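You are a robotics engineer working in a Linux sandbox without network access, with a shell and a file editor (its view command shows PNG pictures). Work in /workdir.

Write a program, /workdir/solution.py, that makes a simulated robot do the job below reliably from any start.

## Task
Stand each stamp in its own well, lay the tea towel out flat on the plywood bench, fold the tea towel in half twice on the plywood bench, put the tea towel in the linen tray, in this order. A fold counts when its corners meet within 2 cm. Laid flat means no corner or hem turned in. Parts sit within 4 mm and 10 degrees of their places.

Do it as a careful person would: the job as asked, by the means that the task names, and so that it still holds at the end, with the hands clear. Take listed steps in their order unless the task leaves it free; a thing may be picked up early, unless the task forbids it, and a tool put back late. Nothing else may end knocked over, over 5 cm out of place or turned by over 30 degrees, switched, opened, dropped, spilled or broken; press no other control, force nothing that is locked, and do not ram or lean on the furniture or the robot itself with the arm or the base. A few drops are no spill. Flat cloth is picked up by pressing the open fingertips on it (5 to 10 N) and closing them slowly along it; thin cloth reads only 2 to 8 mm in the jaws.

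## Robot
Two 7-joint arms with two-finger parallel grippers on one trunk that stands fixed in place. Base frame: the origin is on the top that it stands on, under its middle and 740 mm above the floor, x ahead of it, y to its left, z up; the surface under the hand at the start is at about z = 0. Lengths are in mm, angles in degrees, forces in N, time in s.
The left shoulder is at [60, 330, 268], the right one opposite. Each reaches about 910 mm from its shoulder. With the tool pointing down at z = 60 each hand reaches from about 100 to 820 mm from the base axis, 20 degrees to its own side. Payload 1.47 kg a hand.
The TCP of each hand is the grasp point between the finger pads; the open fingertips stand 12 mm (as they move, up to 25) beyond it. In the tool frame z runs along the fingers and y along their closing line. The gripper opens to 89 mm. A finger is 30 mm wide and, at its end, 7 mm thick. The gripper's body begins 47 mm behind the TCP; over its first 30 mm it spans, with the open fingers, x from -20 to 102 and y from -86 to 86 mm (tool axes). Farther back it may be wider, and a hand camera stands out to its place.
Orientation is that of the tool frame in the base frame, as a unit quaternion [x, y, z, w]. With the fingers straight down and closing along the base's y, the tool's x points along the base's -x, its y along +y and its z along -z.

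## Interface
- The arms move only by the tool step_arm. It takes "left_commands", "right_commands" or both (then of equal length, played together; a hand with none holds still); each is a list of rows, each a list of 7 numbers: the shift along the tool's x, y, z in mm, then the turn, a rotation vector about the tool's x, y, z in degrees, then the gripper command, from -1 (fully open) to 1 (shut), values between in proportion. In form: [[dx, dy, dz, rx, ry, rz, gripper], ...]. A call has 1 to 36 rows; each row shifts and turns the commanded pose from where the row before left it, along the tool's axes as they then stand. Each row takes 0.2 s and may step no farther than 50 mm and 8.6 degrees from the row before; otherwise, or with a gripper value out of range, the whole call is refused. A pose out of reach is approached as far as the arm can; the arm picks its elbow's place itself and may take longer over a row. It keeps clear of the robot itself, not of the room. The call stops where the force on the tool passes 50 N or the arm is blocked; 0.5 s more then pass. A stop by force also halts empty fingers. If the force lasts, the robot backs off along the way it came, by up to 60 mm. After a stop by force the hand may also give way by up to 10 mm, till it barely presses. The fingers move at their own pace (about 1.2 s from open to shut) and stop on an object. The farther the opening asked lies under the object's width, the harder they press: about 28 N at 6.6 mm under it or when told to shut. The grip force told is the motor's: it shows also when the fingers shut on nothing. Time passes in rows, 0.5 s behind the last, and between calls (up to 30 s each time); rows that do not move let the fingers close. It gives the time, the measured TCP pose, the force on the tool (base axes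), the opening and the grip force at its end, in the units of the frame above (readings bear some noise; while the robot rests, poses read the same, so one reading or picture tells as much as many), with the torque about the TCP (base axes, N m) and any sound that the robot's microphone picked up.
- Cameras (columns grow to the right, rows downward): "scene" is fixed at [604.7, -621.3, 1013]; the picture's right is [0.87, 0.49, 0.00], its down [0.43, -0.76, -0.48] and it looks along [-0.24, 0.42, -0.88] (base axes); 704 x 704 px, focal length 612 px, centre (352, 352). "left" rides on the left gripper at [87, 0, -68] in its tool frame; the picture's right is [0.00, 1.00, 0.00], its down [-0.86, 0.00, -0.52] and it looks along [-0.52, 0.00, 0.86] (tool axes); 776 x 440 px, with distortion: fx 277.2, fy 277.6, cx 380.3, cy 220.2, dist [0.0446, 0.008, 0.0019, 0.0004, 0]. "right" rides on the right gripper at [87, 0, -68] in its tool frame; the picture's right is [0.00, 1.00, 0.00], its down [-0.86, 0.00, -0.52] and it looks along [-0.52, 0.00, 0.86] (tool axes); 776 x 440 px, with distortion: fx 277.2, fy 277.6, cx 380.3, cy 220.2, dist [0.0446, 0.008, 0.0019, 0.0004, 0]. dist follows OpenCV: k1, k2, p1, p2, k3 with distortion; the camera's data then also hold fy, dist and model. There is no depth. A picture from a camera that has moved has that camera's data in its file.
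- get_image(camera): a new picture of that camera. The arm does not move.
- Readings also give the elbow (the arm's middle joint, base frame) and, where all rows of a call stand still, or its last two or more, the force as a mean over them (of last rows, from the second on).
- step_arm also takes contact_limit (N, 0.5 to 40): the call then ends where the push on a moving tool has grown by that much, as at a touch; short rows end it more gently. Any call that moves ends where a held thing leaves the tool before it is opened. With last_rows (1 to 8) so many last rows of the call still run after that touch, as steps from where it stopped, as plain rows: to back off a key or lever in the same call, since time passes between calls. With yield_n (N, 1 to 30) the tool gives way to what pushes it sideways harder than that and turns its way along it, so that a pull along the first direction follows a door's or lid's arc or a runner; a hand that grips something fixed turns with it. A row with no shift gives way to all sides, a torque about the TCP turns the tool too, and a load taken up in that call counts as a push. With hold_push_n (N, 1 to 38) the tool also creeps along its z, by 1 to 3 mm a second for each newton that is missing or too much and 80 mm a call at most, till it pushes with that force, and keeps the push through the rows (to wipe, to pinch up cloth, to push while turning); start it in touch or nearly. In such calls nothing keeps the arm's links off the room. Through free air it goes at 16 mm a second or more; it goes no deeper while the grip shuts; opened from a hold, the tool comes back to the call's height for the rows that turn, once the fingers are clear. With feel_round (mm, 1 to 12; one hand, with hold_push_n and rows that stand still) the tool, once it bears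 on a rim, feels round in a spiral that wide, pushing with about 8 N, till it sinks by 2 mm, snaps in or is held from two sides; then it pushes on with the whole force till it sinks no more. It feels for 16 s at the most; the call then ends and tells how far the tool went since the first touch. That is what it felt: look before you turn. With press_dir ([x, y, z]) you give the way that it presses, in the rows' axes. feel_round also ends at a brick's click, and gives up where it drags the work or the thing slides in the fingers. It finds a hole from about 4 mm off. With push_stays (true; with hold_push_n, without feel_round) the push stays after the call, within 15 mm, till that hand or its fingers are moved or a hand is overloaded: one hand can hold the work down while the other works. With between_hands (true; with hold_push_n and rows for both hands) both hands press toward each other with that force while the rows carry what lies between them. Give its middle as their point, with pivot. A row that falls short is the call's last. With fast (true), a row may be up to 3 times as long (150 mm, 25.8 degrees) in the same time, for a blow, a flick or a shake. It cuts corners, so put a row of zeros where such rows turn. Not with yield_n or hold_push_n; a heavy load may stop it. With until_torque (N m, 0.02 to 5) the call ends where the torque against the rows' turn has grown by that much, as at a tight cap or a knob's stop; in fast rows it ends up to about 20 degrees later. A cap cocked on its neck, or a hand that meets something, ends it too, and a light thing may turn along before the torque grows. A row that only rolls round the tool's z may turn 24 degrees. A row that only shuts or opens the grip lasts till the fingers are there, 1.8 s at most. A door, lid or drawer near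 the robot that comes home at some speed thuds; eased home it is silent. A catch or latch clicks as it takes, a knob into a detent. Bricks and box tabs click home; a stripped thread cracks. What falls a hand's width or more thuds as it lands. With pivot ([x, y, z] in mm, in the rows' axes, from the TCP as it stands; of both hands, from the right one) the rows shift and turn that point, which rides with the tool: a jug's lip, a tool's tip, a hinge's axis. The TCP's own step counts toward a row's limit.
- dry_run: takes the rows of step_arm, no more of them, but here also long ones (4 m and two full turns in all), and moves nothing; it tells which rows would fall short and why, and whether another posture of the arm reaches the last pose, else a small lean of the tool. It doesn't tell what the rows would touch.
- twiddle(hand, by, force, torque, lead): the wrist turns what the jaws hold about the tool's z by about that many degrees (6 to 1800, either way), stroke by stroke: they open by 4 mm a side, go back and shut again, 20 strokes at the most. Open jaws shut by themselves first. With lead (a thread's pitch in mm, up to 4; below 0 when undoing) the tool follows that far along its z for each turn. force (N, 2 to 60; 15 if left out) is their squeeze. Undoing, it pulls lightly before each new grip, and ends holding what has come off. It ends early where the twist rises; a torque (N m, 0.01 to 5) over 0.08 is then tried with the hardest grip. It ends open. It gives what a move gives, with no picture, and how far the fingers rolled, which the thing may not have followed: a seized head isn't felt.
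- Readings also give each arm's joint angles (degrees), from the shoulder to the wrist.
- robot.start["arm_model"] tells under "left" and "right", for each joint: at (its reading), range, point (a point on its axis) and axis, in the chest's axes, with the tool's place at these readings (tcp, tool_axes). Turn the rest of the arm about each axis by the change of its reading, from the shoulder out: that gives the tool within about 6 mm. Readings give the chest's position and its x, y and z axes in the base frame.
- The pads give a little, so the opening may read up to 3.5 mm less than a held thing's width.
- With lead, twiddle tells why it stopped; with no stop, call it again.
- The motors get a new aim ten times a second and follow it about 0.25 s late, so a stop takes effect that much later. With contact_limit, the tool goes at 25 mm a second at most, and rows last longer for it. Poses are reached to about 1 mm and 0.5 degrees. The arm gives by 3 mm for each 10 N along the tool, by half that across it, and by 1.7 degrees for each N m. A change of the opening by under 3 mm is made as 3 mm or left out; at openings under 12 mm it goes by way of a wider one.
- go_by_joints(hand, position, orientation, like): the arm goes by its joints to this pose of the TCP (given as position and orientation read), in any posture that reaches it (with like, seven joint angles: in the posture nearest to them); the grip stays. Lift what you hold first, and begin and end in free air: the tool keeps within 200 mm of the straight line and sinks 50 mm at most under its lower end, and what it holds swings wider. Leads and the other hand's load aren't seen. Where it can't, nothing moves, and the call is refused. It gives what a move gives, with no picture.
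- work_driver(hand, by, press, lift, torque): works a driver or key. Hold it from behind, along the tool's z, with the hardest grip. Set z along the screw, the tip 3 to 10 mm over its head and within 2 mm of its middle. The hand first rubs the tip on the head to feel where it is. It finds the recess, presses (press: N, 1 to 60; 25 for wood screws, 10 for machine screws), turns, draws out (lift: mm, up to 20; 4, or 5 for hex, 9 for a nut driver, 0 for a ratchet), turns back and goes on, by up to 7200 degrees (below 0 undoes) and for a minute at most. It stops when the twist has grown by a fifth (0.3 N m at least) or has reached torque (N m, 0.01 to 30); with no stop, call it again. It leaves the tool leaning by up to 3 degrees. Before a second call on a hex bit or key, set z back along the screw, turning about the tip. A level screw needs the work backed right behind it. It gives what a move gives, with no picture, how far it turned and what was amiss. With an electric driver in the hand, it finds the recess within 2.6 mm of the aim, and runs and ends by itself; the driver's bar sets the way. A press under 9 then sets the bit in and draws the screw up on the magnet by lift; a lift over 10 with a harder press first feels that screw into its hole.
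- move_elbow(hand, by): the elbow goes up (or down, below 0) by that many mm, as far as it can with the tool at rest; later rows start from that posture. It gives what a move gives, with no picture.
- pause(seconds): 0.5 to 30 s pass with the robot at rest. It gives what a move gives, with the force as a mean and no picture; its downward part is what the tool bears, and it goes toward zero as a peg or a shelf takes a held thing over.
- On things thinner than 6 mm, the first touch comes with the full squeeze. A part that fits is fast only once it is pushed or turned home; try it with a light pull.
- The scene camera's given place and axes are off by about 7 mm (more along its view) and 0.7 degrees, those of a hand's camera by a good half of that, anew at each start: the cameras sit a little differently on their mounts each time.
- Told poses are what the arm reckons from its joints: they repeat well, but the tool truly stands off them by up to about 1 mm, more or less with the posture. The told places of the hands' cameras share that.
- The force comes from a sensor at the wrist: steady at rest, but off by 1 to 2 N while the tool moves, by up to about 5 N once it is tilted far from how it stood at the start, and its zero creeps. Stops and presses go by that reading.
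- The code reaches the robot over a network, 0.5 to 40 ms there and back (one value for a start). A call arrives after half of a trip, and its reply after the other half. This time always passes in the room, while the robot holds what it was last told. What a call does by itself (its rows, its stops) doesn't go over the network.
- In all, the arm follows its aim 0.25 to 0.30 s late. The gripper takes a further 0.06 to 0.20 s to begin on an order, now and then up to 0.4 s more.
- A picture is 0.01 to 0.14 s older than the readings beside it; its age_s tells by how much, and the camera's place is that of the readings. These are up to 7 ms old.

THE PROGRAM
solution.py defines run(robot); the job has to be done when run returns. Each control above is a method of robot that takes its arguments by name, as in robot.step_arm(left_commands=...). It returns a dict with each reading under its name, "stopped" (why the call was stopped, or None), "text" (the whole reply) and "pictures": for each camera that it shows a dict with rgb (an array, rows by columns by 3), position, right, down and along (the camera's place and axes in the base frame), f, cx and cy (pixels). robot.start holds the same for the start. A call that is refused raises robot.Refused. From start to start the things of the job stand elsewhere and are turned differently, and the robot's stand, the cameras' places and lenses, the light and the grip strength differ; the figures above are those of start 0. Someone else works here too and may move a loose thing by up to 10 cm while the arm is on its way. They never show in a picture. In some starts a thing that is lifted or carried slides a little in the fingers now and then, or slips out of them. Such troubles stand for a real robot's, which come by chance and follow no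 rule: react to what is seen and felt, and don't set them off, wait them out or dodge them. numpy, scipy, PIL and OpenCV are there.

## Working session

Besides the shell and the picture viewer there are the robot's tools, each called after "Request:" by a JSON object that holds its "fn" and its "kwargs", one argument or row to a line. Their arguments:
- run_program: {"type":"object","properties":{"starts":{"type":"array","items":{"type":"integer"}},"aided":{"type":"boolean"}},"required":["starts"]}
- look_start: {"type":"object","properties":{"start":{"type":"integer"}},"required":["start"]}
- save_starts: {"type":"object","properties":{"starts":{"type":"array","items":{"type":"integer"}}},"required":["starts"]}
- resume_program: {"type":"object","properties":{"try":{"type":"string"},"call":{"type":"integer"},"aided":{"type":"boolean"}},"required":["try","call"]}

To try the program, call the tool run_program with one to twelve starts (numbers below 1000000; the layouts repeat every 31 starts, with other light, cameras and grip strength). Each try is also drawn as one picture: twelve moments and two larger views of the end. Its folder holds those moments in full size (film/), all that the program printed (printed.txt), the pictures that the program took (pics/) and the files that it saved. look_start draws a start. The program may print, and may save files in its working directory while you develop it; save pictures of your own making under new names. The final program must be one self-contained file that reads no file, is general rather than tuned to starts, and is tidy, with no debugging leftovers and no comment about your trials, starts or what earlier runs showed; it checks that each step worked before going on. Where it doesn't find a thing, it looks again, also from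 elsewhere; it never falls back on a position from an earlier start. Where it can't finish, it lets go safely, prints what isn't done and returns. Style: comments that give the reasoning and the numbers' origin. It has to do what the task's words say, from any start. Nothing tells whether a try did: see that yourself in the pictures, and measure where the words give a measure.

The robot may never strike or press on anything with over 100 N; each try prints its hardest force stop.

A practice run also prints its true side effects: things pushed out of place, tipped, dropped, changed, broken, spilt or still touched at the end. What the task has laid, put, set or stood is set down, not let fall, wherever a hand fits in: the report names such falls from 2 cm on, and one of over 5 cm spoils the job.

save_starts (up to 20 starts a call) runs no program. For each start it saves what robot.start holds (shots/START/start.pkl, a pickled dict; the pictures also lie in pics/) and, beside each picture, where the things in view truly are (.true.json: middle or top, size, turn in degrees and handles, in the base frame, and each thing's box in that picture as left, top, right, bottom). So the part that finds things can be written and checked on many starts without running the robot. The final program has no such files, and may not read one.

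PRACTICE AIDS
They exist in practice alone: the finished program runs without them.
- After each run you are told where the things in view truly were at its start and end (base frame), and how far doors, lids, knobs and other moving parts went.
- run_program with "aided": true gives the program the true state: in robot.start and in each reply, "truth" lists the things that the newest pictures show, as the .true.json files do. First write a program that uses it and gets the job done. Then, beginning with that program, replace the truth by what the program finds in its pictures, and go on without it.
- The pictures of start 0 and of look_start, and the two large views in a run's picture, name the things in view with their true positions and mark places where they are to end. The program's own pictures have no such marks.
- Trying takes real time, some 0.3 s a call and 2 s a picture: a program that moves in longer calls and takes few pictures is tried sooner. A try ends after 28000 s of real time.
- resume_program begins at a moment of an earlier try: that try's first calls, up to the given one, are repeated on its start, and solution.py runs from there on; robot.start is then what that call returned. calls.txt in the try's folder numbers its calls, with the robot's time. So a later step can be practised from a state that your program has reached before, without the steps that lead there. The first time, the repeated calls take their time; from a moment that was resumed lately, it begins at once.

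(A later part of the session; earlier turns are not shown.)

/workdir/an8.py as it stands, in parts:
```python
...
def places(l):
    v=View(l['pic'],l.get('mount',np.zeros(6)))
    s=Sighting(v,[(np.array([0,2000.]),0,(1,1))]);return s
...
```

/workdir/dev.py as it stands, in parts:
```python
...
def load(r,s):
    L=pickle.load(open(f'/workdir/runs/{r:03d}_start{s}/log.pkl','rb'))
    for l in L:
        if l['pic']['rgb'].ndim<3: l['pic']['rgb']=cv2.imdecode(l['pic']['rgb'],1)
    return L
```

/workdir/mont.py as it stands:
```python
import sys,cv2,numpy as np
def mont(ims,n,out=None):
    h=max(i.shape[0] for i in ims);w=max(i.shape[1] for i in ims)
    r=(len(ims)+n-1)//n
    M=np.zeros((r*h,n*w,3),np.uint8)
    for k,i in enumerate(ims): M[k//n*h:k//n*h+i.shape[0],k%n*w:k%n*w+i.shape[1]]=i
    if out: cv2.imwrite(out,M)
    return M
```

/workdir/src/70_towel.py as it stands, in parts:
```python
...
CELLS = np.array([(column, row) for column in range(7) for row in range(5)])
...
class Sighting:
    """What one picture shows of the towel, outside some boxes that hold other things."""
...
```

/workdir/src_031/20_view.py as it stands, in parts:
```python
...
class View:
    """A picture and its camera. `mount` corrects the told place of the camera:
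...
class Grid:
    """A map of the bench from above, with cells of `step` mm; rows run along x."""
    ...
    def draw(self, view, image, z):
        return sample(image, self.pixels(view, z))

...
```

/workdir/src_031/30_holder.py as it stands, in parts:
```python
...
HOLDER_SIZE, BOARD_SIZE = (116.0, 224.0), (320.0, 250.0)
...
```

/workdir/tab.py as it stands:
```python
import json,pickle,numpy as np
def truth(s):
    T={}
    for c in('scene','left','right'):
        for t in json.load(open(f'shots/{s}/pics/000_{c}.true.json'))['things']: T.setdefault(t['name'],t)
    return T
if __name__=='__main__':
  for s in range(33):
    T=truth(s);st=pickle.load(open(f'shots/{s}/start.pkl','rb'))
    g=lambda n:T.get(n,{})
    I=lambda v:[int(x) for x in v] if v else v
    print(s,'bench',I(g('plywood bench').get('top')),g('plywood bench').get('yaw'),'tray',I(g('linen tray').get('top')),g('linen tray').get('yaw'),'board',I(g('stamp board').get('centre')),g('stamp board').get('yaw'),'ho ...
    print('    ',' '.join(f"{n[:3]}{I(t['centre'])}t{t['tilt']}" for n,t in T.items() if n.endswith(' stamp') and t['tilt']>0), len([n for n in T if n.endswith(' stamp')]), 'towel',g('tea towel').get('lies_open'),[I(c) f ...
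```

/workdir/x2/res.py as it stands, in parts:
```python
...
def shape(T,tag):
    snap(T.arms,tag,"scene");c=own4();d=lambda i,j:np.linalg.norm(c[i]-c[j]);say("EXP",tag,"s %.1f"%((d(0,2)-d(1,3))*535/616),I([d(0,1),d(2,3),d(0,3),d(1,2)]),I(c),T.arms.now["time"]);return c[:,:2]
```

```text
EXP F2seen [228,159] [19, 7, 18, 12, 13, 7] true-est [[12,4],[-7,6],[2,2],[-5,4]] 6
EXP T D [8,-4,-1] A [16,-2,5] B [0,-2,4] MAX 16
EXP in tray 6 [-27.6 -33.3 -27.7 -26.8]
Done.

start 1: the program ran to its end; ended at 612 s after 283 calls; force stops 0; side effects: none; picture: runs/034_start1/film.png
truly, at the start (base frame, mm): round stamp middle [518.0, 496.0, 26.0], turned 115.0 degrees; square stamp middle [490.0, 279.0, 35.0], turned 107.0 degrees; triangle stamp middle [576.0, 385.0, 35.0], turned 90.0 degrees; hexagon stamp middle [581.0, 265.0, 35.0], turned 90.0 degrees; oblong stamp middle [505.0, 363.0, 35.0], turned 14.0 degrees; oval stamp middle [557.0, 205.0, 26.0], turned -67.0 degrees; diamond stamp middle [581.0, 325.0, 35.0], turned 90.0 degrees; pentagon stamp middle [483.0, 435.0, 35.0], turned -127.0 degrees; tea towel middle [384.0, 16.0, 12.0], its own corners [[527.0, 66.0, 1.0], [458.0, 139.0, 35.0], [224.0, 19.0, 1.0], [292.0, -79.0, 1.0]], 40% lying open; plywood bench top [236.0, 10.0, 0.0], turned 90.0 degrees; linen tray top [459.0, -359.0, 4.0], turned 115.0 degrees; stamp holder middle [386.0, 355.0, 18.0], turned 90.0 degrees; stamp board middle [456.0, 355.0, 5.0], turned 90.0 degrees
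truly, at the end (base frame, mm): round stamp middle [518.0, 496.0, 26.0], turned 115.0 degrees; square stamp middle [490.0, 279.0, 35.0], turned 107.0 degrees; triangle stamp middle [576.0, 385.0, 35.0], turned 90.0 degrees; hexagon stamp middle [581.0, 265.0, 35.0], turned 90.0 degrees; oblong stamp middle [505.0, 363.0, 35.0], turned 14.0 degrees; oval stamp middle [557.0, 205.0, 26.0], turned -67.0 degrees; diamond stamp middle [581.0, 325.0, 35.0], turned 90.0 degrees; pentagon stamp middle [483.0, 435.0, 35.0], turned -127.0 degrees; tea towel middle [452.0, -362.0, 13.0], its own corners [[502.0, -229.0, 5.0], [515.0, -361.0, 5.0], [518.0, -244.0, 8.0], [502.0, -235.0, 7.0]], 28% lying open; plywood bench top [236.0, 10.0, 0.0], turned 90.0 degrees; linen tray top [459.0, -359.0, 4.0], turned 115.0 degrees; stamp holder middle [386.0, 355.0, 18.0], turned 90.0 degrees; stamp board middle [456.0, 355.0, 5.0], turned 90.0 degrees; linen tray middle [459.0, -359.0, 13.0], turned 115.0 degrees
flat? inf 10 False 0.4 [-128,-198,-432,-364] 57.9
flat? inf 20 False 0.79 [-294,-48,-40,-280] 115.0
EXP hang slant 24.3
flat? 63.4 35 True 1.0 [22,-416,-418,15] 189.7
flat? 7.5 35 False 1.0 [-20,-458,-462,-24] 222.1
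EXP slant 24.1 true 23.0 [438,438,310,304] 222.1
flat? 5.4 35 False 0.99 [-28,-460,-454,-14] 249.3
EXP slant 1.7 true 0.2 [432,439,312,309] 249.3
flat? 4.7 35 False 0.99 [-26,-456,-450,-12] 273.6
EXP slant -0.1 true -0.7 [431,438,312,308] 273.6
flat? 4.7 35 False 0.99 [-24,-454,-448,-10] 297.8
EXP slant 0.6 true -1.0 [431,439,312,308] 297.8
EXP hang slant 5.3
EXP lay 11 over -7 [1,-14] (5, '[-7,3]') 358.3
EXP lay 4 over -10 [-2,-18] (5, '[-11,3]') 367.1
EXP F1 left [0,-4,6] right [-6,-4,1]
EXP F1seen [333,216] fold [-4,6] true-est [[-6,-6],[-5,-2]]
EXP lay 24 over 2 [-7,15] (3, '[2,-3]') 468.9
EXP F2 D [5,-17,0] A [-2,-6,3] B [-7,2,2] MAX 23
EXP F2seen [224,171] [18, 10, 7, 23, 8, 13] true-est [[1,9],[-16,16],[2,1],[-6,8]] 6
EXP T D [-42,-126,0] A [-2,-5,2] B [9,-20,3] MAX 132
EXP in tray 6 [-25.6 -32.5 -28.6 -23.4]
Done.

start 22: the program ran to its end; ended at 590 s after 279 calls; force stops 0; side effects: none; picture: runs/034_start22/film.png
truly, at the start (base frame, mm): round stamp middle [581.0, 445.0, 35.0], turned 90.0 degrees; square stamp middle [516.0, 307.0, 35.0], turned -120.0 degrees; triangle stamp middle [576.0, 385.0, 35.0], turned 90.0 degrees; hexagon stamp middle [581.0, 265.0, 35.0], turned 90.0 degrees; oblong stamp middle [484.0, 420.0, 35.0], turned 46.0 degrees; oval stamp middle [545.0, 204.0, 11.0], turned -47.0 degrees; diamond stamp middle [589.0, 200.0, 26.0], turned -133.0 degrees; pentagon stamp middle [508.0, 543.0, 11.0], turned 2.0 degrees; tea towel middle [377.0, -24.0, 10.0], its own corners [[529.0, -21.0, 1.0], [486.0, 59.0, 30.0], [228.0, 20.0, 1.0], [261.0, -89.0, 1.0]], 42% lying open; linen tray top [410.0, -373.0, 4.0], turned 80.0 degrees; stamp holder middle [386.0, 355.0, 18.0], turned 90.0 degrees;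 stamp board middle [456.0, 355.0, 5.0], turned 90.0 degrees
truly, at the end (base frame, mm): round stamp middle [581.0, 445.0, 35.0], turned 90.0 degrees; square stamp middle [516.0, 307.0, 35.0], turned -120.0 degrees; triangle stamp middle [576.0, 385.0, 35.0], turned 90.0 degrees; hexagon stamp middle [581.0, 265.0, 35.0], turned 90.0 degrees; oblong stamp middle [484.0, 420.0, 35.0], turned 46.0 degrees; oval stamp middle [545.0, 204.0, 11.0], turned -47.0 degrees; diamond stamp middle [589.0, 200.0, 26.0], turned -133.0 degrees; pentagon stamp middle [508.0, 543.0, 11.0], turned 2.0 degrees; tea towel middle [414.0, -354.0, 9.0], its own corners [[532.0, -301.0, 6.0], [523.0, -297.0, 5.0], [522.0, -302.0, 10.0], [518.0, -292.0, 8.0]], 26% lying open; plywood bench top [236.0, 10.0, 0.0], turned 90.0 degrees; linen tray top [410.0, -372.0, 4.0], turned 80.0 degrees; stamp holder middle [386.0, 355.0, 18.0], turned 90.0 degrees; stamp board middle [456.0, 355.0, 5.0], turned 90.0 degrees; linen tray middle [410.0, -372.0, 13.0], turned 80.0 degrees
flat? inf 10 False 0.42 [-128,-171,-429,-396] 53.2
flat? inf 19 False 0.76 [-304,-63,-47,-265] 111.9
EXP hang slant 30.1
flat? 70.0 35 True 1.0 [25,-413,-423,14] 185.7
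flat? 5.1 35 False 1.0 [-20,-459,-469,-31] 220.0
EXP slant 26.9 true 25.0 [439,438,307,309] 220.0
flat? 5.1 35 False 0.98 [-28,-458,-457,-22] 246.1
EXP slant -1.1 true -1.9 [430,435,310,310] 246.1
flat? 4.7 35 False 0.98 [-26,-455,-455,-19] 270.7
EXP slant -1.0 true -2.9 [429,436,311,309] 270.7
flat? 4.8 35 False 0.98 [-24,-453,-452,-16] 294.4
EXP slant 0.9 true -3.3 [429,436,310,310] 294.4
EXP hang slant 10.8
EXP lay 11 over -15 [-3,-26] (5, '[-15,0]') 353.3
EXP F1 left [10,-2,1] right [-1,1,2]
EXP F1seen [332,220] fold [-5,4] true-est [[-1,0],[-4,-1]]
EXP lay 32 over 0 [0,0] (3, '[0,5]') 452.1
EXP F2 D [1,-10,-1] A [6,-14,2] B [3,-10,4] MAX 15
EXP F2seen [222,163] [10, 4, 14, 5, 11, 6] true-est [[7,-2],[-3,1],[-3,2],[-5,6]] 6
EXP T D [-10,2,-1] A [-15,6,2] B [-10,-3,4] MAX 16
EXP in tray 6 [-29.7 -36.3 -19.1 -23.4]
Done.

start 27: the program ran to its end; ended at 394 s after 175 calls; force stops 0; side effects: none; picture: runs/034_start27/film.png
truly, at the start (base frame, mm): round stamp middle [581.0, 445.0, 35.0], turned 90.0 degrees; square stamp middle [577.0, 169.0, 12.0], turned -127.0 degrees; triangle stamp middle [592.0, 385.0, 35.0], turned 65.0 degrees; hexagon stamp middle [510.0, 201.0, 26.0], turned -179.0 degrees; oblong stamp middle [511.0, 390.0, 35.0], turned 90.0 degrees; oval stamp middle [484.0, 256.0, 35.0], turned -58.0 degrees; diamond stamp middle [594.0, 334.0, 35.0], turned -98.0 degrees; pentagon stamp middle [590.0, 497.0, 26.0], turned 59.0 degrees; tea towel middle [408.0, -16.0, 12.0], its own corners [[551.0, 20.0, 1.0], [501.0, 96.0, 37.0], [252.0, 16.0, 1.0], [299.0, -91.0, 1.0]], 40% lying open; plywood bench top [236.0, 10.0, 0.0], turned 90.0 degrees; linen tray top [445.0, -329.0, 4.0], turned 66.0 degrees; stamp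 holder middle [386.0, 355.0, 18.0], turned 90.0 degrees; stamp board middle [456.0, 355.0, 5.0], turned 90.0 degrees; linen tray middle [445.0, -329.0, 13.0], turned 66.0 degrees
truly, at the end (base frame, mm): round stamp middle [578.0, 463.0, 35.0], turned 92.0 degrees; square stamp middle [577.0, 169.0, 12.0], turned -127.0 degrees; triangle stamp middle [592.0, 404.0, 35.0], turned 67.0 degrees; hexagon stamp middle [524.0, 233.0, 26.0], turned -178.0 degrees; oblong stamp middle [510.0, 405.0, 35.0], turned 92.0 degrees; oval stamp middle [488.0, 271.0, 35.0], turned -56.0 degrees; diamond stamp middle [595.0, 352.0, 35.0], turned -96.0 degrees; pentagon stamp middle [586.0, 514.0, 26.0], turned 74.0 degrees; tea towel middle [443.0, 103.0, 12.0], its own corners [[570.0, 148.0, 18.0], [533.0, 138.0, 1.0], [367.0, -26.0, 2.0], [357.0, 102.0, 10.0]], 31% lying open; plywood bench top [236.0, 10.0, 0.0], turned 90.0 degrees; linen tray top [445.0, -329.0, 4.0], turned 66.0 degrees; stamp holder middle [386.0, 366.0, 18.0], turned 92.0 degrees; stamp board middle [456.0, 370.0, 5.0], turned 92.0 degrees; linen tray middle [445.0, -329.0, 13.0], turned 66.0 degrees
flat? inf 6 False 0.4 [-102,-152,-400,-354] 56.0
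flat? inf 6 False 0.42 [-56,-128,-400,-348] 82.9
flat? inf 12 False 0.49 [-112,-264,-510,-398] 109.4
flat? inf 13 False 0.62 [-114,-264,-508,-398] 135.7
TROUBLE 0 the left arm fell short 167.8
flat? inf 5 False 0.33 [-230,-160,-188,-304] 205.7
flat? inf None False 0.25 [-224,-204,-246,-312] 231.1
flat? inf None False 0.28 [-174,-208,-280,-334] 257.4
flat? inf None False 0.32 [-96,-104,-266,-334] 282.8
flat? inf 4 False 0.34 [-50,-114,-278,-294] 307.4
flat? inf 4 False 0.31 [-82,-120,-290,-292] 330.0
TROUBLE 0 the fingers didn't get hold of the tea towel 339.3
flat? inf 4 False 0.31 [-82,-120,-288,-296] 360.4
TROUBLE 0 the fingers didn't get hold of the tea towel 369.2
flat? inf 4 False 0.31 [-82,-120,-286,-296] 390.1
TROUBLE 0 the tea towel couldn't be laid flat 390.1
Not done: the tea towel couldn't be laid flat

start 0: the program ran to its end; ended at 921 s after 425 calls; force stops 0; side effects: none; picture: runs/034_start0/film.png
truly, at the start (base frame, mm): round stamp middle [555.0, 492.0, 13.0], turned -3.0 degrees; square stamp middle [431.0, 268.0, 35.0], turned 16.0 degrees; triangle stamp middle [526.0, 335.0, 35.0], turned 90.0 degrees; hexagon stamp middle [458.0, 161.0, 26.0], turned 83.0 degrees; oblong stamp middle [484.0, 322.0, 35.0], turned 167.0 degrees; oval stamp middle [491.0, 250.0, 35.0], turned -142.0 degrees; diamond stamp middle [548.0, 260.0, 35.0], turned 2.0 degrees; pentagon stamp middle [474.0, 449.0, 26.0], turned -82.0 degrees; tea towel middle [419.0, -66.0, 10.0], its own corners [[573.0, -75.0, 1.0], [534.0, 15.0, 29.0], [273.0, -16.0, 1.0], [298.0, -122.0, 1.0]], 41% lying open; plywood bench top [186.0, -40.0, 0.0], turned 90.0 degrees; linen tray top [386.0, -426.0, 4.0], turned 111.0 degrees; stamp board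 middle [406.0, 305.0, 5.0], turned 90.0 degrees; stamp holder middle [336.0, 305.0, 18.0], turned 90.0 degrees
truly, at the end (base frame, mm): round stamp middle [555.0, 492.0, 13.0], turned -3.0 degrees; square stamp middle [431.0, 268.0, 35.0], turned 16.0 degrees; triangle stamp middle [526.0, 335.0, 35.0], turned 90.0 degrees; hexagon stamp middle [458.0, 162.0, 26.0], turned 83.0 degrees; oblong stamp middle [484.0, 322.0, 35.0], turned 167.0 degrees; oval stamp middle [491.0, 250.0, 35.0], turned -142.0 degrees; diamond stamp middle [548.0, 260.0, 35.0], turned 2.0 degrees; pentagon stamp middle [474.0, 449.0, 26.0], turned -82.0 degrees; tea towel middle [363.0, 104.0, 15.0], its own corners [[366.0, 120.0, 1.0], [342.0, 129.0, 1.0], [438.0, 163.0, 4.0], [357.0, 118.0, 3.0]], 18% lying open; plywood bench top [186.0, -40.0, 0.0], turned 90.0 degrees; linen tray top [386.0, -426.0, 4.0], turned 111.0 degrees; stamp holder middle [330.0, 295.0, 18.0], turned 88.0 degrees; stamp board middle [406.0, 305.0, 5.0], turned 90.0 degrees; linen tray middle [386.0, -426.0, 13.0], turned 111.0 degrees
flat? inf 8 False 0.41 [-30,-69,-330,-305] 54.3
flat? inf 30 False 0.79 [-296,-50,-31,-286] 101.8
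EXP met 627.0 stopped in row 8 (left hand): the force on the tool changed by as much as was asked; the commanded pose now lies on the row's line, as far along as the tool got [[ 627.5   98.9]
 [ 627.5 -200.3]] -19.243327554593098
EXP hang slant 22.5
flat? 32.7 35 True 0.99 [25,-415,-415,19] 179.9
flat? 6.2 35 False 1.0 [-18,-458,-456,-19] 209.6
EXP slant 22.2 true 23.2 [441,438,308,304] 209.6
flat? 5.4 35 False 0.99 [-28,-458,-447,-11] 237.8
EXP slant 0.3 true -0.7 [431,436,310,306] 237.8
flat? 5.0 35 False 0.98 [-26,-456,-445,-9] 263.6
EXP slant 0.5 true -1.7 [430,436,310,306] 263.6
flat? 4.7 35 False 0.98 [-24,-453,-442,-6] 289.6
EXP slant -1.1 true -1.9 [429,436,310,306] 289.6
EXP met 627.0 stopped in row 8 (left hand): the force on the tool changed by as much as was asked; the commanded pose now lies on the row's line, as far along as the tool got [[ 627.4   98.7]
 [ 627.  -198.2]] -19.032755555644435
EXP hang slant 8.3
EXP lay 11 over -10 [-18,-1] (5, '[-10,4]') 356.4
EXP F1 left [-3,2,1] right [5,0,5]
EXP F1seen [332,220] fold [9,-4] true-est [[3,-2],[2,3]]
EXP lay 24 over -13 [-13,-14] (3, '[-13,-9]') 451.0
EXP F2 D [-1,4,-1] A [-8,18,4] B [-6,1,4] MAX 20
TROUBLE 2 stopped in row 2 (left hand): the arm was blocked (forearm on something outside); the commanded pose is now the measured 474.2
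EXP F2seen [226,159] [17, 4, 21, 8, 17, 8] true-est [[10,0],[-7,5],[-3,10],[-7,12]] 5
TROUBLE 2 the left arm fell short 563.3
TROUBLE 2 the tea towel doesn't lie folded 657.0
flat? inf 5 True 0.23 [34,30,13,27] 674.7
flat? inf 6 False 0.23 [-120,-124,-117,-114] 695.6
flat? inf 7 False 0.23 [-198,-204,-173,-184] 715.8
flat? inf None False 0.17 [-196,-202,-181,-182] 737.9
flat? inf None False 0.21 [-182,-189,-186,-180] 765.4
flat? inf 4 False 0.26 [-222,-227,-234,-226] 787.6
flat? inf 6 False 0.22 [-168,-172,-140,-188] 812.8
TROUBLE 0 the fingers didn't get hold of the tea towel 821.0
flat? inf 6 False 0.23 [-166,-171,-142,-189] 839.3
flat? inf None False 0.17 [-170,-175,-121,-198] 864.0
flat? inf None False 0.17 [-144,-154,-94,-163] 887.5
flat? inf None False 0.18 [-237,-261,-165,-246] 917.3
TROUBLE 0 the tea towel couldn't be laid flat 917.3
Not done: the tea towel couldn't be laid flat

start 4: the program ran to its end; ended at 376 s after 169 calls; force stops 0; side effects: none; picture: runs/034_start4/film.png
truly, at the start (base frame, mm): round stamp middle [511.0, 290.0, 35.0], turned -172.0 degrees; square stamp middle [475.0, 225.0, 35.0], turned -134.0 degrees; triangle stamp middle [611.0, 285.0, 35.0], turned 0.0 degrees; hexagon stamp middle [581.0, 165.0, 35.0], turned 90.0 degrees; oblong stamp middle [576.0, 424.0, 9.0], turned 109.0 degrees; oval stamp middle [491.0, 145.0, 35.0], turned 1.0 degrees; diamond stamp middle [581.0, 225.0, 35.0], turned 90.0 degrees; pentagon stamp middle [504.0, 429.0, 11.0], turned -5.0 degrees; tea towel middle [433.0, -143.0, 12.0], its own corners [[590.0, -165.0, 1.0], [557.0, -67.0, 30.0], [296.0, -74.0, 1.0], [307.0, -183.0, 1.0]], 41% lying open; plywood bench top [236.0, -90.0, 0.0], turned 90.0 degrees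; linen tray top [439.0, -366.0, 4.0], turned 86.0 degrees; stamp holder middle [386.0, 255.0, 18.0], turned 90.0 degrees; stamp board middle [456.0, 255.0, 5.0], turned 90.0 degrees; linen tray middle [439.0, -366.0, 13.0], turned 86.0 degrees
truly, at the end (base frame, mm): round stamp middle [511.0, 290.0, 35.0], turned -172.0 degrees; square stamp middle [475.0, 225.0, 35.0], turned -134.0 degrees; triangle stamp middle [611.0, 285.0, 35.0], turned 0.0 degrees; hexagon stamp middle [581.0, 165.0, 35.0], turned 90.0 degrees; oblong stamp middle [576.0, 424.0, 9.0], turned 109.0 degrees; oval stamp middle [491.0, 145.0, 35.0], turned 1.0 degrees; diamond stamp middle [581.0, 225.0, 35.0], turned 90.0 degrees; pentagon stamp middle [504.0, 429.0, 11.0], turned -5.0 degrees; tea towel middle [410.0, -167.0, 9.0], its own corners [[501.0, -224.0, 17.0], [340.0, -24.0, 1.0], [229.0, -200.0, 2.0], [455.0, -217.0, 12.0]], 36% lying open; plywood bench top [236.0, -90.0, 0.0], turned 90.0 degrees; linen tray top [439.0, -390.0, 4.0], turned 86.0 degrees; stamp holder middle [386.0, 255.0, 18.0], turned 90.0 degrees; stamp board middle [456.0, 255.0, 5.0], turned 90.0 degrees; linen tray middle [439.0, -390.0, 13.0], turned 86.0 degrees
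flat? inf 6 False 0.41 [-66,-98,-360,-348] 73.5
flat? inf 4 False 0.37 [-92,-220,-384,-372] 105.4
flat? inf 9 False 0.48 [-98,-304,-494,-380] 132.9
TROUBLE 0 the fingers didn't get hold of the tea towel 146.1
flat? inf 9 False 0.49 [-92,-302,-498,-378] 167.5
flat? inf 9 False 0.46 [-102,-376,-514,-378] 196.3
flat? inf 10 False 0.49 [-126,-446,-538,-384] 221.6
flat? inf 8 False 0.49 [-112,-460,-526,-308] 250.5
flat? inf 5 False 0.39 [-220,-462,-522,-264] 284.5
flat? inf None False 0.23 [-396,-464,-530,-414] 318.4
flat? inf None False 0.34 [-236,-452,-528,-318] 340.8
flat? inf 4 False 0.36 [-154,-316,-426,-200] 372.2
TROUBLE 0 the tea towel couldn't be laid flat 372.2
Not done: the tea towel couldn't be laid flat
```

```bash
cd /workdir; cat dev.py; cat vt.py; cat k5.py; diff src_031/80_job.py src/80_job.py | head -150
```

```text
import glob,pickle,time,json,os,sys
from mont import mont
for _f in sorted(glob.glob('/workdir/src/[0-8]*.py')): exec(compile(open(_f).read(),_f,'exec'),globals())
np.set_printoptions(precision=2,suppress=True,linewidth=200)
from tab import truth
S8=[2,3,4,6,8,9,18,20,25,28]
def log(s,r=8): return pickle.load(open(f'/workdir/runs/{r:03d}_start{s}/log.pkl','rb'))

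def load(r,s):
    L=pickle.load(open(f'/workdir/runs/{r:03d}_start{s}/log.pkl','rb'))
    for l in L:
        if l['pic']['rgb'].ndim<3: l['pic']['rgb']=cv2.imdecode(l['pic']['rgb'],1)
    return L
# vt.py RUN starts tag [half] [ncols]: zoomed top views round the towel with true corners
from dev import *
r=int(sys.argv[1]);ims=[];tag=sys.argv[3];H=int(sys.argv[4]) if len(sys.argv)>4 else 190;n=int(sys.argv[5]) if len(sys.argv)>5 else 4
for s in sys.argv[2].split(','):
    for l in load(r,int(s)):
        if l.get('tag')==tag and l['cam']!='scene' and 'top' in l:
            t=l['truth']['tea towel'];m=np.array(t['centre'][:2]);G=Grid(m-H,m+H,2*H/(1800//n))
            v=View(l['pic'],l.get('mount',np.zeros(6)));im=np.ascontiguousarray(np.uint8(G.draw(v,v.rgb,4.))[::-1,::-1,::-1])
            for c in t['own_corners']:
                p=(np.array(c[:2])-G.low)/G.step;cv2.circle(im,(int(im.shape[1]-1-p[1]),int(im.shape[0]-1-p[0])),2,(0,0,255),-1)
            cv2.putText(im,s,(3,14),0,.5,(255,0,0));ims.append(im)
mont(ims,n,'v/a.jpg')
from dev import *
ims=[]
for a in sys.argv[1:]:
    r,s,tag,k,cam=a.split(':');L=[l for l in load(int(r),int(s)) if l.get('tag')==tag and l['cam'][0]==cam];l=L[int(k)];im=l['pic']['rgb'][...,::-1]
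    if cam=='s':
        t=l['truth'].get('tea towel');v=View(l['pic'],np.zeros(6));p=np.int32(v.project(np.array(t['centre'],float)[None])[0]) if t else [352,352];x,y=np.clip(p[0],170,534),np.clip(p[1],125,579);im=im[y-125:y+125,x-170:x+170]
    else: im=im[:,90:686]
    im=cv2.resize(np.ascontiguousarray(im),(600,443),interpolation=cv2.INTER_CUBIC);cv2.putText(im,a,(3,14),0,.5,(255,0,0));ims.append(im)
mont(ims,3,'v/a.jpg')
7,9c7,12
< OVERHANG = {1: 31.0, 2: 34.0, 4: 38.0}  # by layers: with several, the shortest has to reach the jaws too
< BITE = {1: 20.0, 2: 27.0, 4: 30.0}
< SQUARE = 7.0                          # the slant, in mm over the towel's length, that a fold takes up unnoticed
---
> NEAREST_CROSSING = 222.0              # the least x of the left fingertips in front of the right shoulder
> # How far corners stick out to be taken, by layers. Past 30 mm the lower of several curls down, out of the jaws' way.
> OVERHANG = {1: 30.0, 2: 23.0, 4: 25.0}
> BITE = {1: 20.0, 2: 23.0, 4: 28.0}    # how far the fingers reach in from the side; layers may differ by 10 mm
> TWIST = 1.13                          # cloth twists round the fingertips, so they turn that much more than it is to
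> SQUARE = 6.0                          # the slant, in mm over the towel's length, that a fold takes up unnoticed
13c16
< SECOND_FOLD = [(145, 55, 90), (110, 52, 100), (58, 47, 112), (26, 45, 126), (20, 45, 130)]
---
> SECOND_FOLD = [(145, 55, 90), (110, 52, 100), (58, 47, 112), (24, 45, 148), (17, 45, 155)]
32,33c35,36
<         self.tray, self.tray_shift, self.front, self.lane = None, 0.0, None, -50.0
<         self.pattern, self.tugs, self.pulls = None, 0, 0
---
>         self.tray, self.tray_shift, self.front, self.lane = None, np.zeros(2), None, -50.0
>         self.pattern, self.tugs, self.pulls, self.short_diagonal = None, 0, 0, None
81c84
<         """Take the tray by its right wall, and slide it that far to the left."""
---
>         """Take the tray by its right wall, and slide it by that much."""
85c88
<         grip, end = (tip_pose(RIGHT, at_height(wall + [0, y], TRAY_FLOOR + 7), hold, 32, level=True) for y in (0, by))
---
>         grip, end = (tip_pose(RIGHT, at_height(place, TRAY_FLOOR + 7), hold, 32, level=True) for place in (wall, wall + by))
92c95
<             start = self.arms.tip(RIGHT)[1]
---
>             start = self.arms.tip(RIGHT)[:2]
94c97
<             self.tray_shift += self.arms.tip(RIGHT)[1] - start
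---
>             self.tray_shift += self.arms.tip(RIGHT)[:2] - start
108c111
<             self.shift_tray(self.lane - least - 3)
---
>             self.shift_tray([0, self.lane - least - 3])
112c115
<         """Bring the tray to that far left of its own place."""
---
>         """Bring the tray to that far from its own place."""
114c117
<             if abs(shift - self.tray_shift) > slack:
---
>             if np.linalg.norm(shift - self.tray_shift) > slack:
125c128
<             yaw, opening = -180 - motion.yaw, 50.0
---
>             turn, yaw, opening = motion.yaw, -180 - motion.yaw, 50.0
128c131
<             yaw, opening = -90 - motion.yaw, 80.0
---
>             turn, yaw, opening = TWIST * motion.yaw, -90 - motion.yaw, 80.0
131c134
<         self.cloth.slide(points, yaw, opening, layers, [[*motion.point(middle) - middle, motion.yaw, 0]], marks)
---
>         self.cloth.slide(points, yaw, opening, layers, [[*motion.point(middle) - middle, turn, 0]], marks)
140c143
<         if np.abs(ends - motion.point(corners))[:, 0].max() > 12:
---
>         if np.abs(ends - motion.point(corners))[:, 0].max() > (12 if layers == 1 else 7):
148c151
<         span, top = self.cloth.span() - 4, TOWEL[0] + 6
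---
>         span, top, self.short_diagonal = self.cloth.span() - 4, TOWEL[0] + 6, None
234,236c237,241
<         slant = np.ptp(lengths) * np.linalg.norm(TOWEL) / (2 * TOWEL[1])
<         c = own4(); d = lambda i, j: np.linalg.norm(c[i] - c[j]); say("EXP slant %.1f true %.1f" % (slant, (d(0, 2) - d(1, 3)) * 0.87), I([d(0, 1), d(2, 3), d(0, 3), d(1, 2)]), self.arms.now["time"])  #DBG
<         if slant < SQUARE or self.pulls > 2:
---
>         short = self.short_diagonal = lengths.argmin() if self.short_diagonal is None else self.short_diagonal
>         # Some 8 mm of the old slant come back while the towel hangs, so it is drawn that much past square.
>         slant = (lengths[1 - short] - lengths[short]) * np.linalg.norm(TOWEL) / (2 * TOWEL[1]) + X["past"]
>         c = own4(); d = lambda i, j: np.linalg.norm(c[i] - c[j]); say("EXP slant %.1f true %.1f" % (slant - X["past"], (d(0, 2) - d(1, 3)) * 0.87), I([d(0, 1), d(2, 3), d(0, 3), d(1, 2)]), self.arms.now["time"])  #DBG
>         if abs(slant) < SQUARE or self.pulls > 2:
238c243
<         ends = diagonals[lengths.argmin()]
---
>         ends = diagonals[short if slant > 0 else 1 - short]
243c248
<         self.cloth.slide(points, None, 30.0, 1, [[0, 0, 0, 9 + 0.55 * min(slant, 28)]], seen.shapes)
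---
>         self.cloth.slide(points, None, 30.0, 1, [[0, 0, 0, 9 + 0.55 * min(abs(slant), 34)]], seen.shapes)
268c273
<                 self.cloth.take_ridges(*share_out(ends, self.at(380, 0)[0]), seen.shapes)
---
>                 self.cloth.take_ridges(*share_out(ends, self.at(380, 0)[0]))
285,286c290,291
<         span, (lead, aim, follow, last) = self.cloth.span(), X["F%d" % layers]
<         for again in (3, 2, 1, 0):
---
>         span, (lead, aim, last, tries) = self.cloth.span(), X["F%d" % layers]
>         for again in range(tries)[::-1]:
302c307
<             if abs(over - aim) < 5 or not again:
---
>             if abs(over - aim) < 6 or not again:
305c310
<             lead = np.clip(lead + aim - over, -10, 55)
---
>             lead += np.clip(aim - over, -15, 15)
307,309c312,313
<         self.cloth.carry(way[2:] + [(ends - onward * (max(z - lead, last) - follow * over), z, *angles)
<                                     for z, *angles in stations[3:]], 12.0)
<         snap(self.arms, "laid", "scene"); note("EXP laid", gaps())  #DBG
---
>         self.cloth.carry(way[2:] + [(ends - onward * max(z - lead, last), z, *angles) for z, *angles in stations[3:]], 12.0)
>         snap(self.arms, "laid", "scene"); note("EXP laid", gaps()); picture(self.arms, LEFT); tw("laid", mount=self.arms.mount[LEFT])  #DBG
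344c348
<                              [[*place - point, 0, 0]] + [[0, 0, turn / 2, 0]] * 2, seen.shapes)
---
>                              [[*place - point, 0, 0]] + [[0, 0, TWIST * turn / 2, 0]] * 2, seen.shapes)
350,356c354,357
<         pattern, far, near = self.pattern, seen.box_end(1), seen.box_end(-1)
<         uppers = fit.points(pattern.far[::-1])
<         say("EXP F1seen", I(seen.box[2]), "upper-outline", I(uppers - [far[0], near[0]]), "lengths", I(np.linalg.norm(uppers - [far[1], near[1]], axis=1)), I(np.linalg.norm(pattern.far - pattern.near, axis=1)[::-1] / 2))  #DBG
<         # Both ends are counted from the first fold; then the corners, which may differ, meet on average.
<         far[0] = far[1] + unit(far[0] - far[1]) * TOWEL[0] / 2
<         shift = [(fit.sheet.own(near[1]) - pattern.sides[0])[0], 0]
<         lying = np.array([pattern.far[0], pattern.sides[0]]) + shift
---
>         pattern = self.pattern
>         pattern.measure_fold(seen, fit)
>         lying, held = pattern.folded_end(0), pattern.folded_end(1)
>         say("EXP F1seen", I(seen.box[2]), "fold", I(pattern.fold), "true-est", I(pair_error(fit.points([lying[0], held[0]]))))  #DBG
359c360
<         motion = self.take_end(seen, far, 2)
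---
>         motion = self.take_end(seen, fit.points(held), 2)
363c364
<         guess = Sheet(motion.point(fit.sheet.middle) + [15, 0], fit.sheet.yaw + motion.yaw, 1)
---
>         guess = Sheet(motion.point(fit.sheet.middle), fit.sheet.yaw + motion.yaw, 1)
365c366
<                       (np.array([pattern.near[1], pattern.sides[1]]), pattern.part((-3, -1), (-1, -1))), X.get("second", SECOND_FOLD), 2)
---
>                       (pattern.folded_end(1, lower=True), pattern.part((-3, -1), (-1, -1))), X.get("second", SECOND_FOLD), 2)
372,373c373,376
<         seen, _ = self.set_square(4)
<         say("EXP F2seen", I(seen.box[2]), gaps())  #DBG
---
>         seen, fit = self.set_square(4)
>         corner = self.pattern.folded_end(1, lower=True)[0]
>         corners = fit.points([corner, corner * [1, 0]])
>         say("EXP F2seen", I(seen.box[2]), gaps(), "true-est", I(own4()[:, :2] - corners[0]), fit.count)  #DBG
377,379c380,385
```

```bash
cd /workdir; for s in 7 27 4; do for r in 029 031 034; do [ -f runs/${r}_start$s/printed.txt ] && (echo == $r $s; grep -m3 "flat?" runs/${r}_start$s/printed.txt); done; done; head -40 runs/034_start7/notes.txt | cut -c1-220
```

```text
== 029 7
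flat? inf 6 False 0.41 [-128,-172,-432,-400]
flat? inf 15 False 0.61 [-128,-182,-462,-400]
flat? inf 30 False 0.77 [-296,-44,-46,-368]
== 031 7
flat? inf 6 False 0.41 [-130,-173,-434,-401] 315.5
flat? inf 6 False 0.34 [-145,-175,-439,-422] 344.5
flat? inf 11 False 0.43 [-173,-175,-442,-436] 369.3
== 034 7
flat? inf 5 False 0.41 [-128,-172,-432,-400] 54.8
flat? inf 4 False 0.34 [-134,-300,-466,-404] 79.9
flat? inf 8 False 0.45 [-136,-262,-502,-410] 108.8
== 029 27
flat? inf 5 False 0.4 [-102,-152,-400,-354]
flat? inf 8 False 0.47 [-102,-160,-356,-354]
flat? inf 14 False 0.57 [-110,-168,-378,-366]
== 031 27
flat? inf 6 False 0.4 [-103,-153,-402,-355] 338.4
flat? inf 14 False 0.58 [-94,-91,-337,-354] 360.6
flat? inf 21 False 0.78 [-283,-48,-49,-267] 415.3
== 034 27
flat? inf 6 False 0.4 [-102,-152,-400,-354] 56.0
flat? inf 6 False 0.42 [-56,-128,-400,-348] 82.9
flat? inf 12 False 0.49 [-112,-264,-510,-398] 109.4
== 031 4
flat? inf 6 False 0.41 [-66,-98,-360,-348] 436.3
flat? inf None False 0.37 [-88,-222,-398,-370] 467.2
flat? inf 7 False 0.49 [-88,-252,-496,-384] 490.8
== 034 4
flat? inf 6 False 0.41 [-66,-98,-360,-348] 73.5
flat? inf 4 False 0.37 [-92,-220,-384,-372] 105.4
flat? inf 9 False 0.48 [-98,-304,-494,-380] 132.9
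     elbow right -119 [79.9, -450.1, 540.0] [51.1, -406.9, 555.2] [ 0.  -0.1 -0.2  0.   0.   0.   0. ] 1.2
     t 3.6 #2 l[409.5, 211.5, 273.7, -320.0, 0.0, -0.1] w88.9 F[0.0, 0.1, -0.1] E[14, 369, 559] r[407.0, -271.5, 323.2, -66.6, -0.0, 0.0] w88.9 F[0.1, 0.1, 0.0] E[4, -411, 548] 
     elbow right -71 [4.2, -411.9, 548.9] [-6.0, -380.0, 554.1] [-0.2  0.   0.   0.1  0.  -0.   0. ] 4.6
     t 7.2 #4 l[404.7, 215.9, 286.8, -280.0, -0.0, -0.1] w88.9 F[0.1, 0.0, 0.0] E[3, 360, 559] r[393.6, -350.7, 351.8, -133.3, -0.1, -0.0] w88.9 F[-0.5, 0.2, -0.1] E[-29, -357, 551] 
     t 9.7 #5 l[400.0, 220.2, 300.0, -240.0, 0.0, -0.1] w88.9 F[-0.2, -0.1, 0.0] E[-8, 350, 557] r[379.9, -429.9, 380.2, -200.0, -0.0, -0.1] w88.9 F[-0.1, 0.0, 0.0] E[-27, -327, 552] 
     t 12.7 #6 l[411.9, 280.1, 300.0, -180.0, 14.0, 0.0] w88.9 F[0.0, -0.1, 0.1] E[-70, 328, 536] 
     pic 0 left
     t 19.4 #8 l[422.9, 208.1, 167.3, -179.9, -0.0, -0.0] w88.9 F[0.1, 0.0, 0.2] E[45, 318, 565] 
     pic 1 left
     t 21.5 #10 l[427.4, 203.6, 169.7, -220.9, 0.0, -0.0] w88.9 F[0.0, 0.0, -0.1] E[51, 322, 565] 
     t 23.7 #11 l[433.1, 198.1, 172.6, -270.0, 0.0, -0.1] w88.9 F[-0.1, -0.1, 0.0] E[58, 325, 566] 
     pic 2 left
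     t 26.1 #13 l[433.1, 209.3, 172.6, -212.7, -0.0, -0.1] w88.9 F[0.0, -0.1, 0.1] E[53, 321, 566] 
     t 28.2 #14 l[433.1, 220.3, 172.6, -155.5, 0.0, -0.0] w88.9 F[0.1, 0.0, 0.1] E[49, 318, 565] 
     t 30.8 #15 l[433.0, 233.0, 172.4, -90.0, -0.0, -0.0] w88.9 F[0.1, 0.0, -0.1] E[45, 311, 564] 
     pic 3 left
     t 32.8 #17 l[462.7, 221.5, 187.4, -130.9, 0.0, -0.0] w88.9 F[-0.2, -0.1, -0.1] E[72, 314, 565] 
     t 34.9 #18 l[497.9, 208.0, 205.1, -180.0, 0.0, -0.0] w88.9 F[-0.1, 0.0, 0.0] E[102, 315, 562] 
     pic 4 left
mount [-0.   1.8 -4.  -0.1  0.2  0. ] [386.  205.8  -0.1] 0.3286039060235859
     t 42.0 #20 l[400.1, 220.0, 300.0, -240.0, 0.0, -0.1] w88.9 F[0.2, -0.2, -0.3] E[-13, 332, 557] 
     t 45.9 #21 r[400.1, -444.7, 390.2, -90.1, 16.0, 0.1] w88.9 F[-0.1, 0.4, 0.2] E[0, -388, 553] 
     pic 5 right
EXP tray (array([ 483., -485.]), 4) 0.84 [0. 6.]
     t 49.5 #23 r[391.4, -434.5, 386.4, -137.1, 0.0, 0.0] w88.9 F[0.1, -0.1, 0.1] E[-21, -360, 553] 
     elbow right -53 [-21.2, -360.8, 553.1] [-20.0, -361.0, 553.1] [-0.  -0.1  0.2  0.1  0.1  0.   0. ] 50.3
     t 52.7 #25 r[380.0, -429.8, 380.0, -200.0, 0.0, 0.0] w88.9 F[-0.2, 0.1, 0.1] E[-27, -333, 552] 
     t 54.8 #26 l[389.8, -69.7, 390.0, -270.0, 15.9, 0.0] w88.9 F[0.4, 0.1, -0.1] E[91, 294, 562] 
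     pic 6 left
  TRUTH S (0.41, 57.0, [[527, -160, 1], [484, -75, 29], [223, -107, 1], [256, -214, 1]])
flat? inf 5 False 0.41 [-128,-172,-432,-400] 54.8
     t 59.3 #28 l[400.0, 220.1, 299.9, -240.1, 0.0, 0.0] w88.9 F[0.0, -0.1, 0.0] E[-10, 334, 557] 
     t 62.5 #29 r[308.0, -165.6, 54.6, -184.6, 0.0, 0.1] w45.1 F[0.0, -0.1, 0.2] E[37, -313, 564] 
     t 64.1 #30 r[308.0, -165.6, 26.6, -184.6, 0.0, 0.0] w45.1 F[0.2, 0.2, 0.4] E[72, -305, 564] 
     t 65.5 #31 r[307.8, -165.4, 25.2, -184.6, 0.0, 0.3] w45.5 F[-1.2, -0.6, 7.6] E[77, -305, 564] 
     t 67.9 #32 r[308.3, -165.5, 27.1, -184.5, -0.1, 0.1] w10.3 F[-0.2, -0.3, 8.3] E[74, -306, 564] 
EXP hold [10.3]
     t 71.5 #33 r[297.8, -284.5, 38.4, -184.5, -2.0, 0.1] w9.9 F[-0.2, 0.4, 1.1] E[17, -326, 563] 
     t 73.4 #34 r[297.7, -284.5, 37.9, -184.5, -2.0, 0.1] w29.9 F[0.0, 0.4, -0.3] E[17, -326, 563] 
     t 74.8 #35 r[297.6, -284.6, 67.3, -184.5, -2.0, 0.1] w29.9 F[-0.1, 0.3, -0.3] E[-25, -330, 552] 
```

```bash
cd /workdir; cat > v1.py <<'E'
# v1.py RUN:start:index ... : top views of S pictures with labels
from dev import *
ims=[];H=230;n=4
for a in sys.argv[1:]:
    r,s,k=a.split(':');L=load(int(r),int(s));b=[t for l in L for n_,t in l['truth'].items() if n_=='stamp board'][0];bc=np.array((b.get('centre') or b['top'])[:2])
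    S=[l for l in L if l.get('tag')=='S']
    for k in (range(len(S)) if k=='*' else eval('range(%s)'%k.replace('-',',')) if '-' in k else [int(k)]):
        l=S[k];t=l['truth']['tea towel'];m=np.array(t['centre'][:2]);G=Grid(m-H,m+H,2*H/(1800//n))
        v=View(l['pic'],l.get('mount',np.zeros(6)));im=np.ascontiguousarray(np.uint8(G.draw(v,v.rgb,4.))[::-1,::-1,::-1])
        def P(c): p=(np.array(c[:2])-G.low)/G.step;return int(im.shape[1]-1-p[1]),int(im.shape[0]-1-p[0])
        for i,c in enumerate(t['own_corners']): cv2.circle(im,P(c),3,(0,0,255),-1);cv2.putText(im,'ABCD'[i],P(c),0,.5,(0,0,255))
        try:
            seen=Sighting(v,[(bc,0.0,BOARD_SIZE)])
            for c in np.flatnonzero(seen.known): cv2.putText(im,'%d%d'%tuple(CELLS[c]),tuple(np.add(P(seen.places[c]),[-8,4])),0,.4,(0,0,0) if seen.shares[c]>.5 else (120,120,120),1)
        except Trouble: pass
        cv2.putText(im,'%s/%s/%d'%(r,s,k),(3,14),0,.5,(255,0,0));ims.append(im)
mont(ims,n,'v/a.jpg')
E
python3 v1.py $(for s in 7 27 4 10 6 12 18 3 17 1 22 0; do echo 34:$s:0; done)
```

```text
(no output)
```

View /workdir/v/a.jpg

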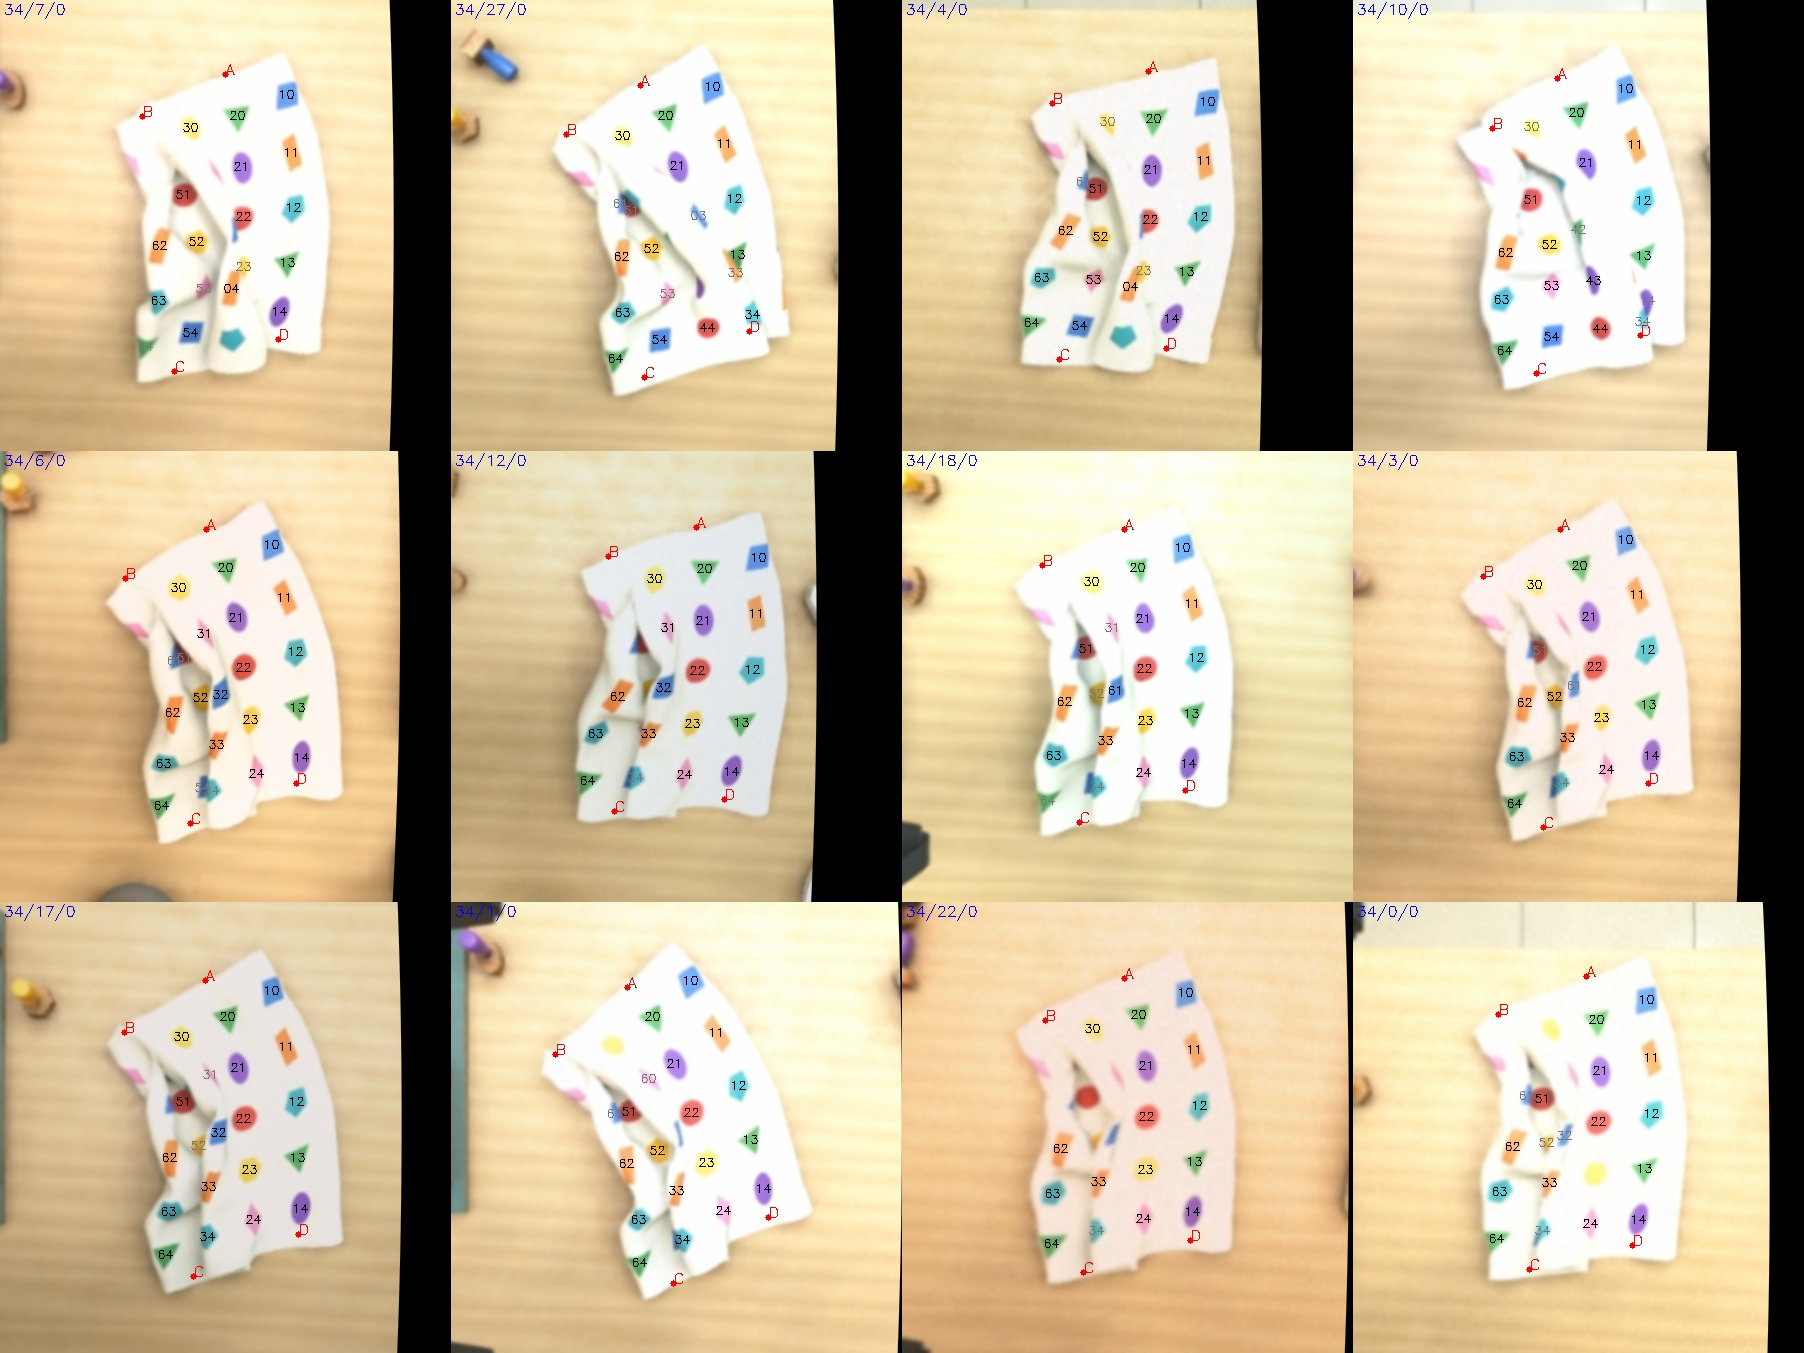

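```bash
cd /workdir; for s in $(seq 0 30); do echo -n "$s: "; for d in runs/0{2[3-9],3*}_start$s runs/0{2[3-9],3*}_start$((s+31)); do [ -f $d/printed.txt ] && grep -q "flat?" $d/printed.txt && echo -n "$(basename $d | sed 's/_start/:/')[$(grep -m4 'flat?' $d/printed.txt | awk '{printf "%s ", $5}')] "; done; echo; done
```

```text
0: 029:0[0.41 0.79 0.99 1.0 ] 034:0[0.41 0.79 0.99 1.0 ] 
1: 029:1[0.4 0.77 1.0 1.0 ] 034:1[0.4 0.79 1.0 1.0 ] 
2: 029:2[0.4 0.59 0.75 1.0 ] 
3: 029:3[0.4 0.78 1.0 0.99 ] 031:3[0.4 0.76 1.0 1.0 ] 034:3[0.4 0.78 1.0 1.0 ] 
4: 031:4[0.41 0.37 0.49 0.38 ] 034:4[0.41 0.37 0.48 0.49 ] 
5: 
6: 031:6[0.41 0.77 0.99 0.99 ] 034:6[0.41 0.78 0.99 0.99 ] 
7: 029:7[0.41 0.61 0.77 1.0 ] 031:7[0.41 0.34 0.43 0.77 ] 034:7[0.41 0.34 0.45 0.47 ] 
8: 
9: 
10: 031:10[0.43 0.61 0.78 0.92 ] 034:10[0.43 0.61 0.77 0.83 ] 
11: 031:11[0.41 0.6 0.78 1.0 ] 
12: 029:12[0.41 0.77 0.83 0.85 ] 031:12[0.41 0.76 1.0 1.0 ] 034:12[0.41 0.78 0.83 0.83 ] 
13: 
14: 
15: 
16: 
17: 034:17[0.41 0.78 0.99 1.0 ] 
18: 031:18[0.4 0.75 1.0 1.0 ] 034:18[0.4 0.76 0.94 0.93 ] 
19: 
20: 029:20[0.41 0.6 0.71 0.98 ] 
21: 
22: 031:22[0.42 0.76 0.92 0.93 ] 034:22[0.42 0.76 1.0 1.0 ] 
23: 
24: 
25: 
26: 
27: 029:27[0.4 0.47 0.57 0.57 ] 031:27[0.4 0.58 0.78 1.0 ] 034:27[0.4 0.42 0.49 0.62 ] 
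28: 
29: 
30: 
```

```bash
cd /workdir; python3 v1.py 34:10:0-2 29:7:0-2 31:7:0-4 31:4:0-4 31:27:0-2 34:27:0-2
```

```text
(no output)
```

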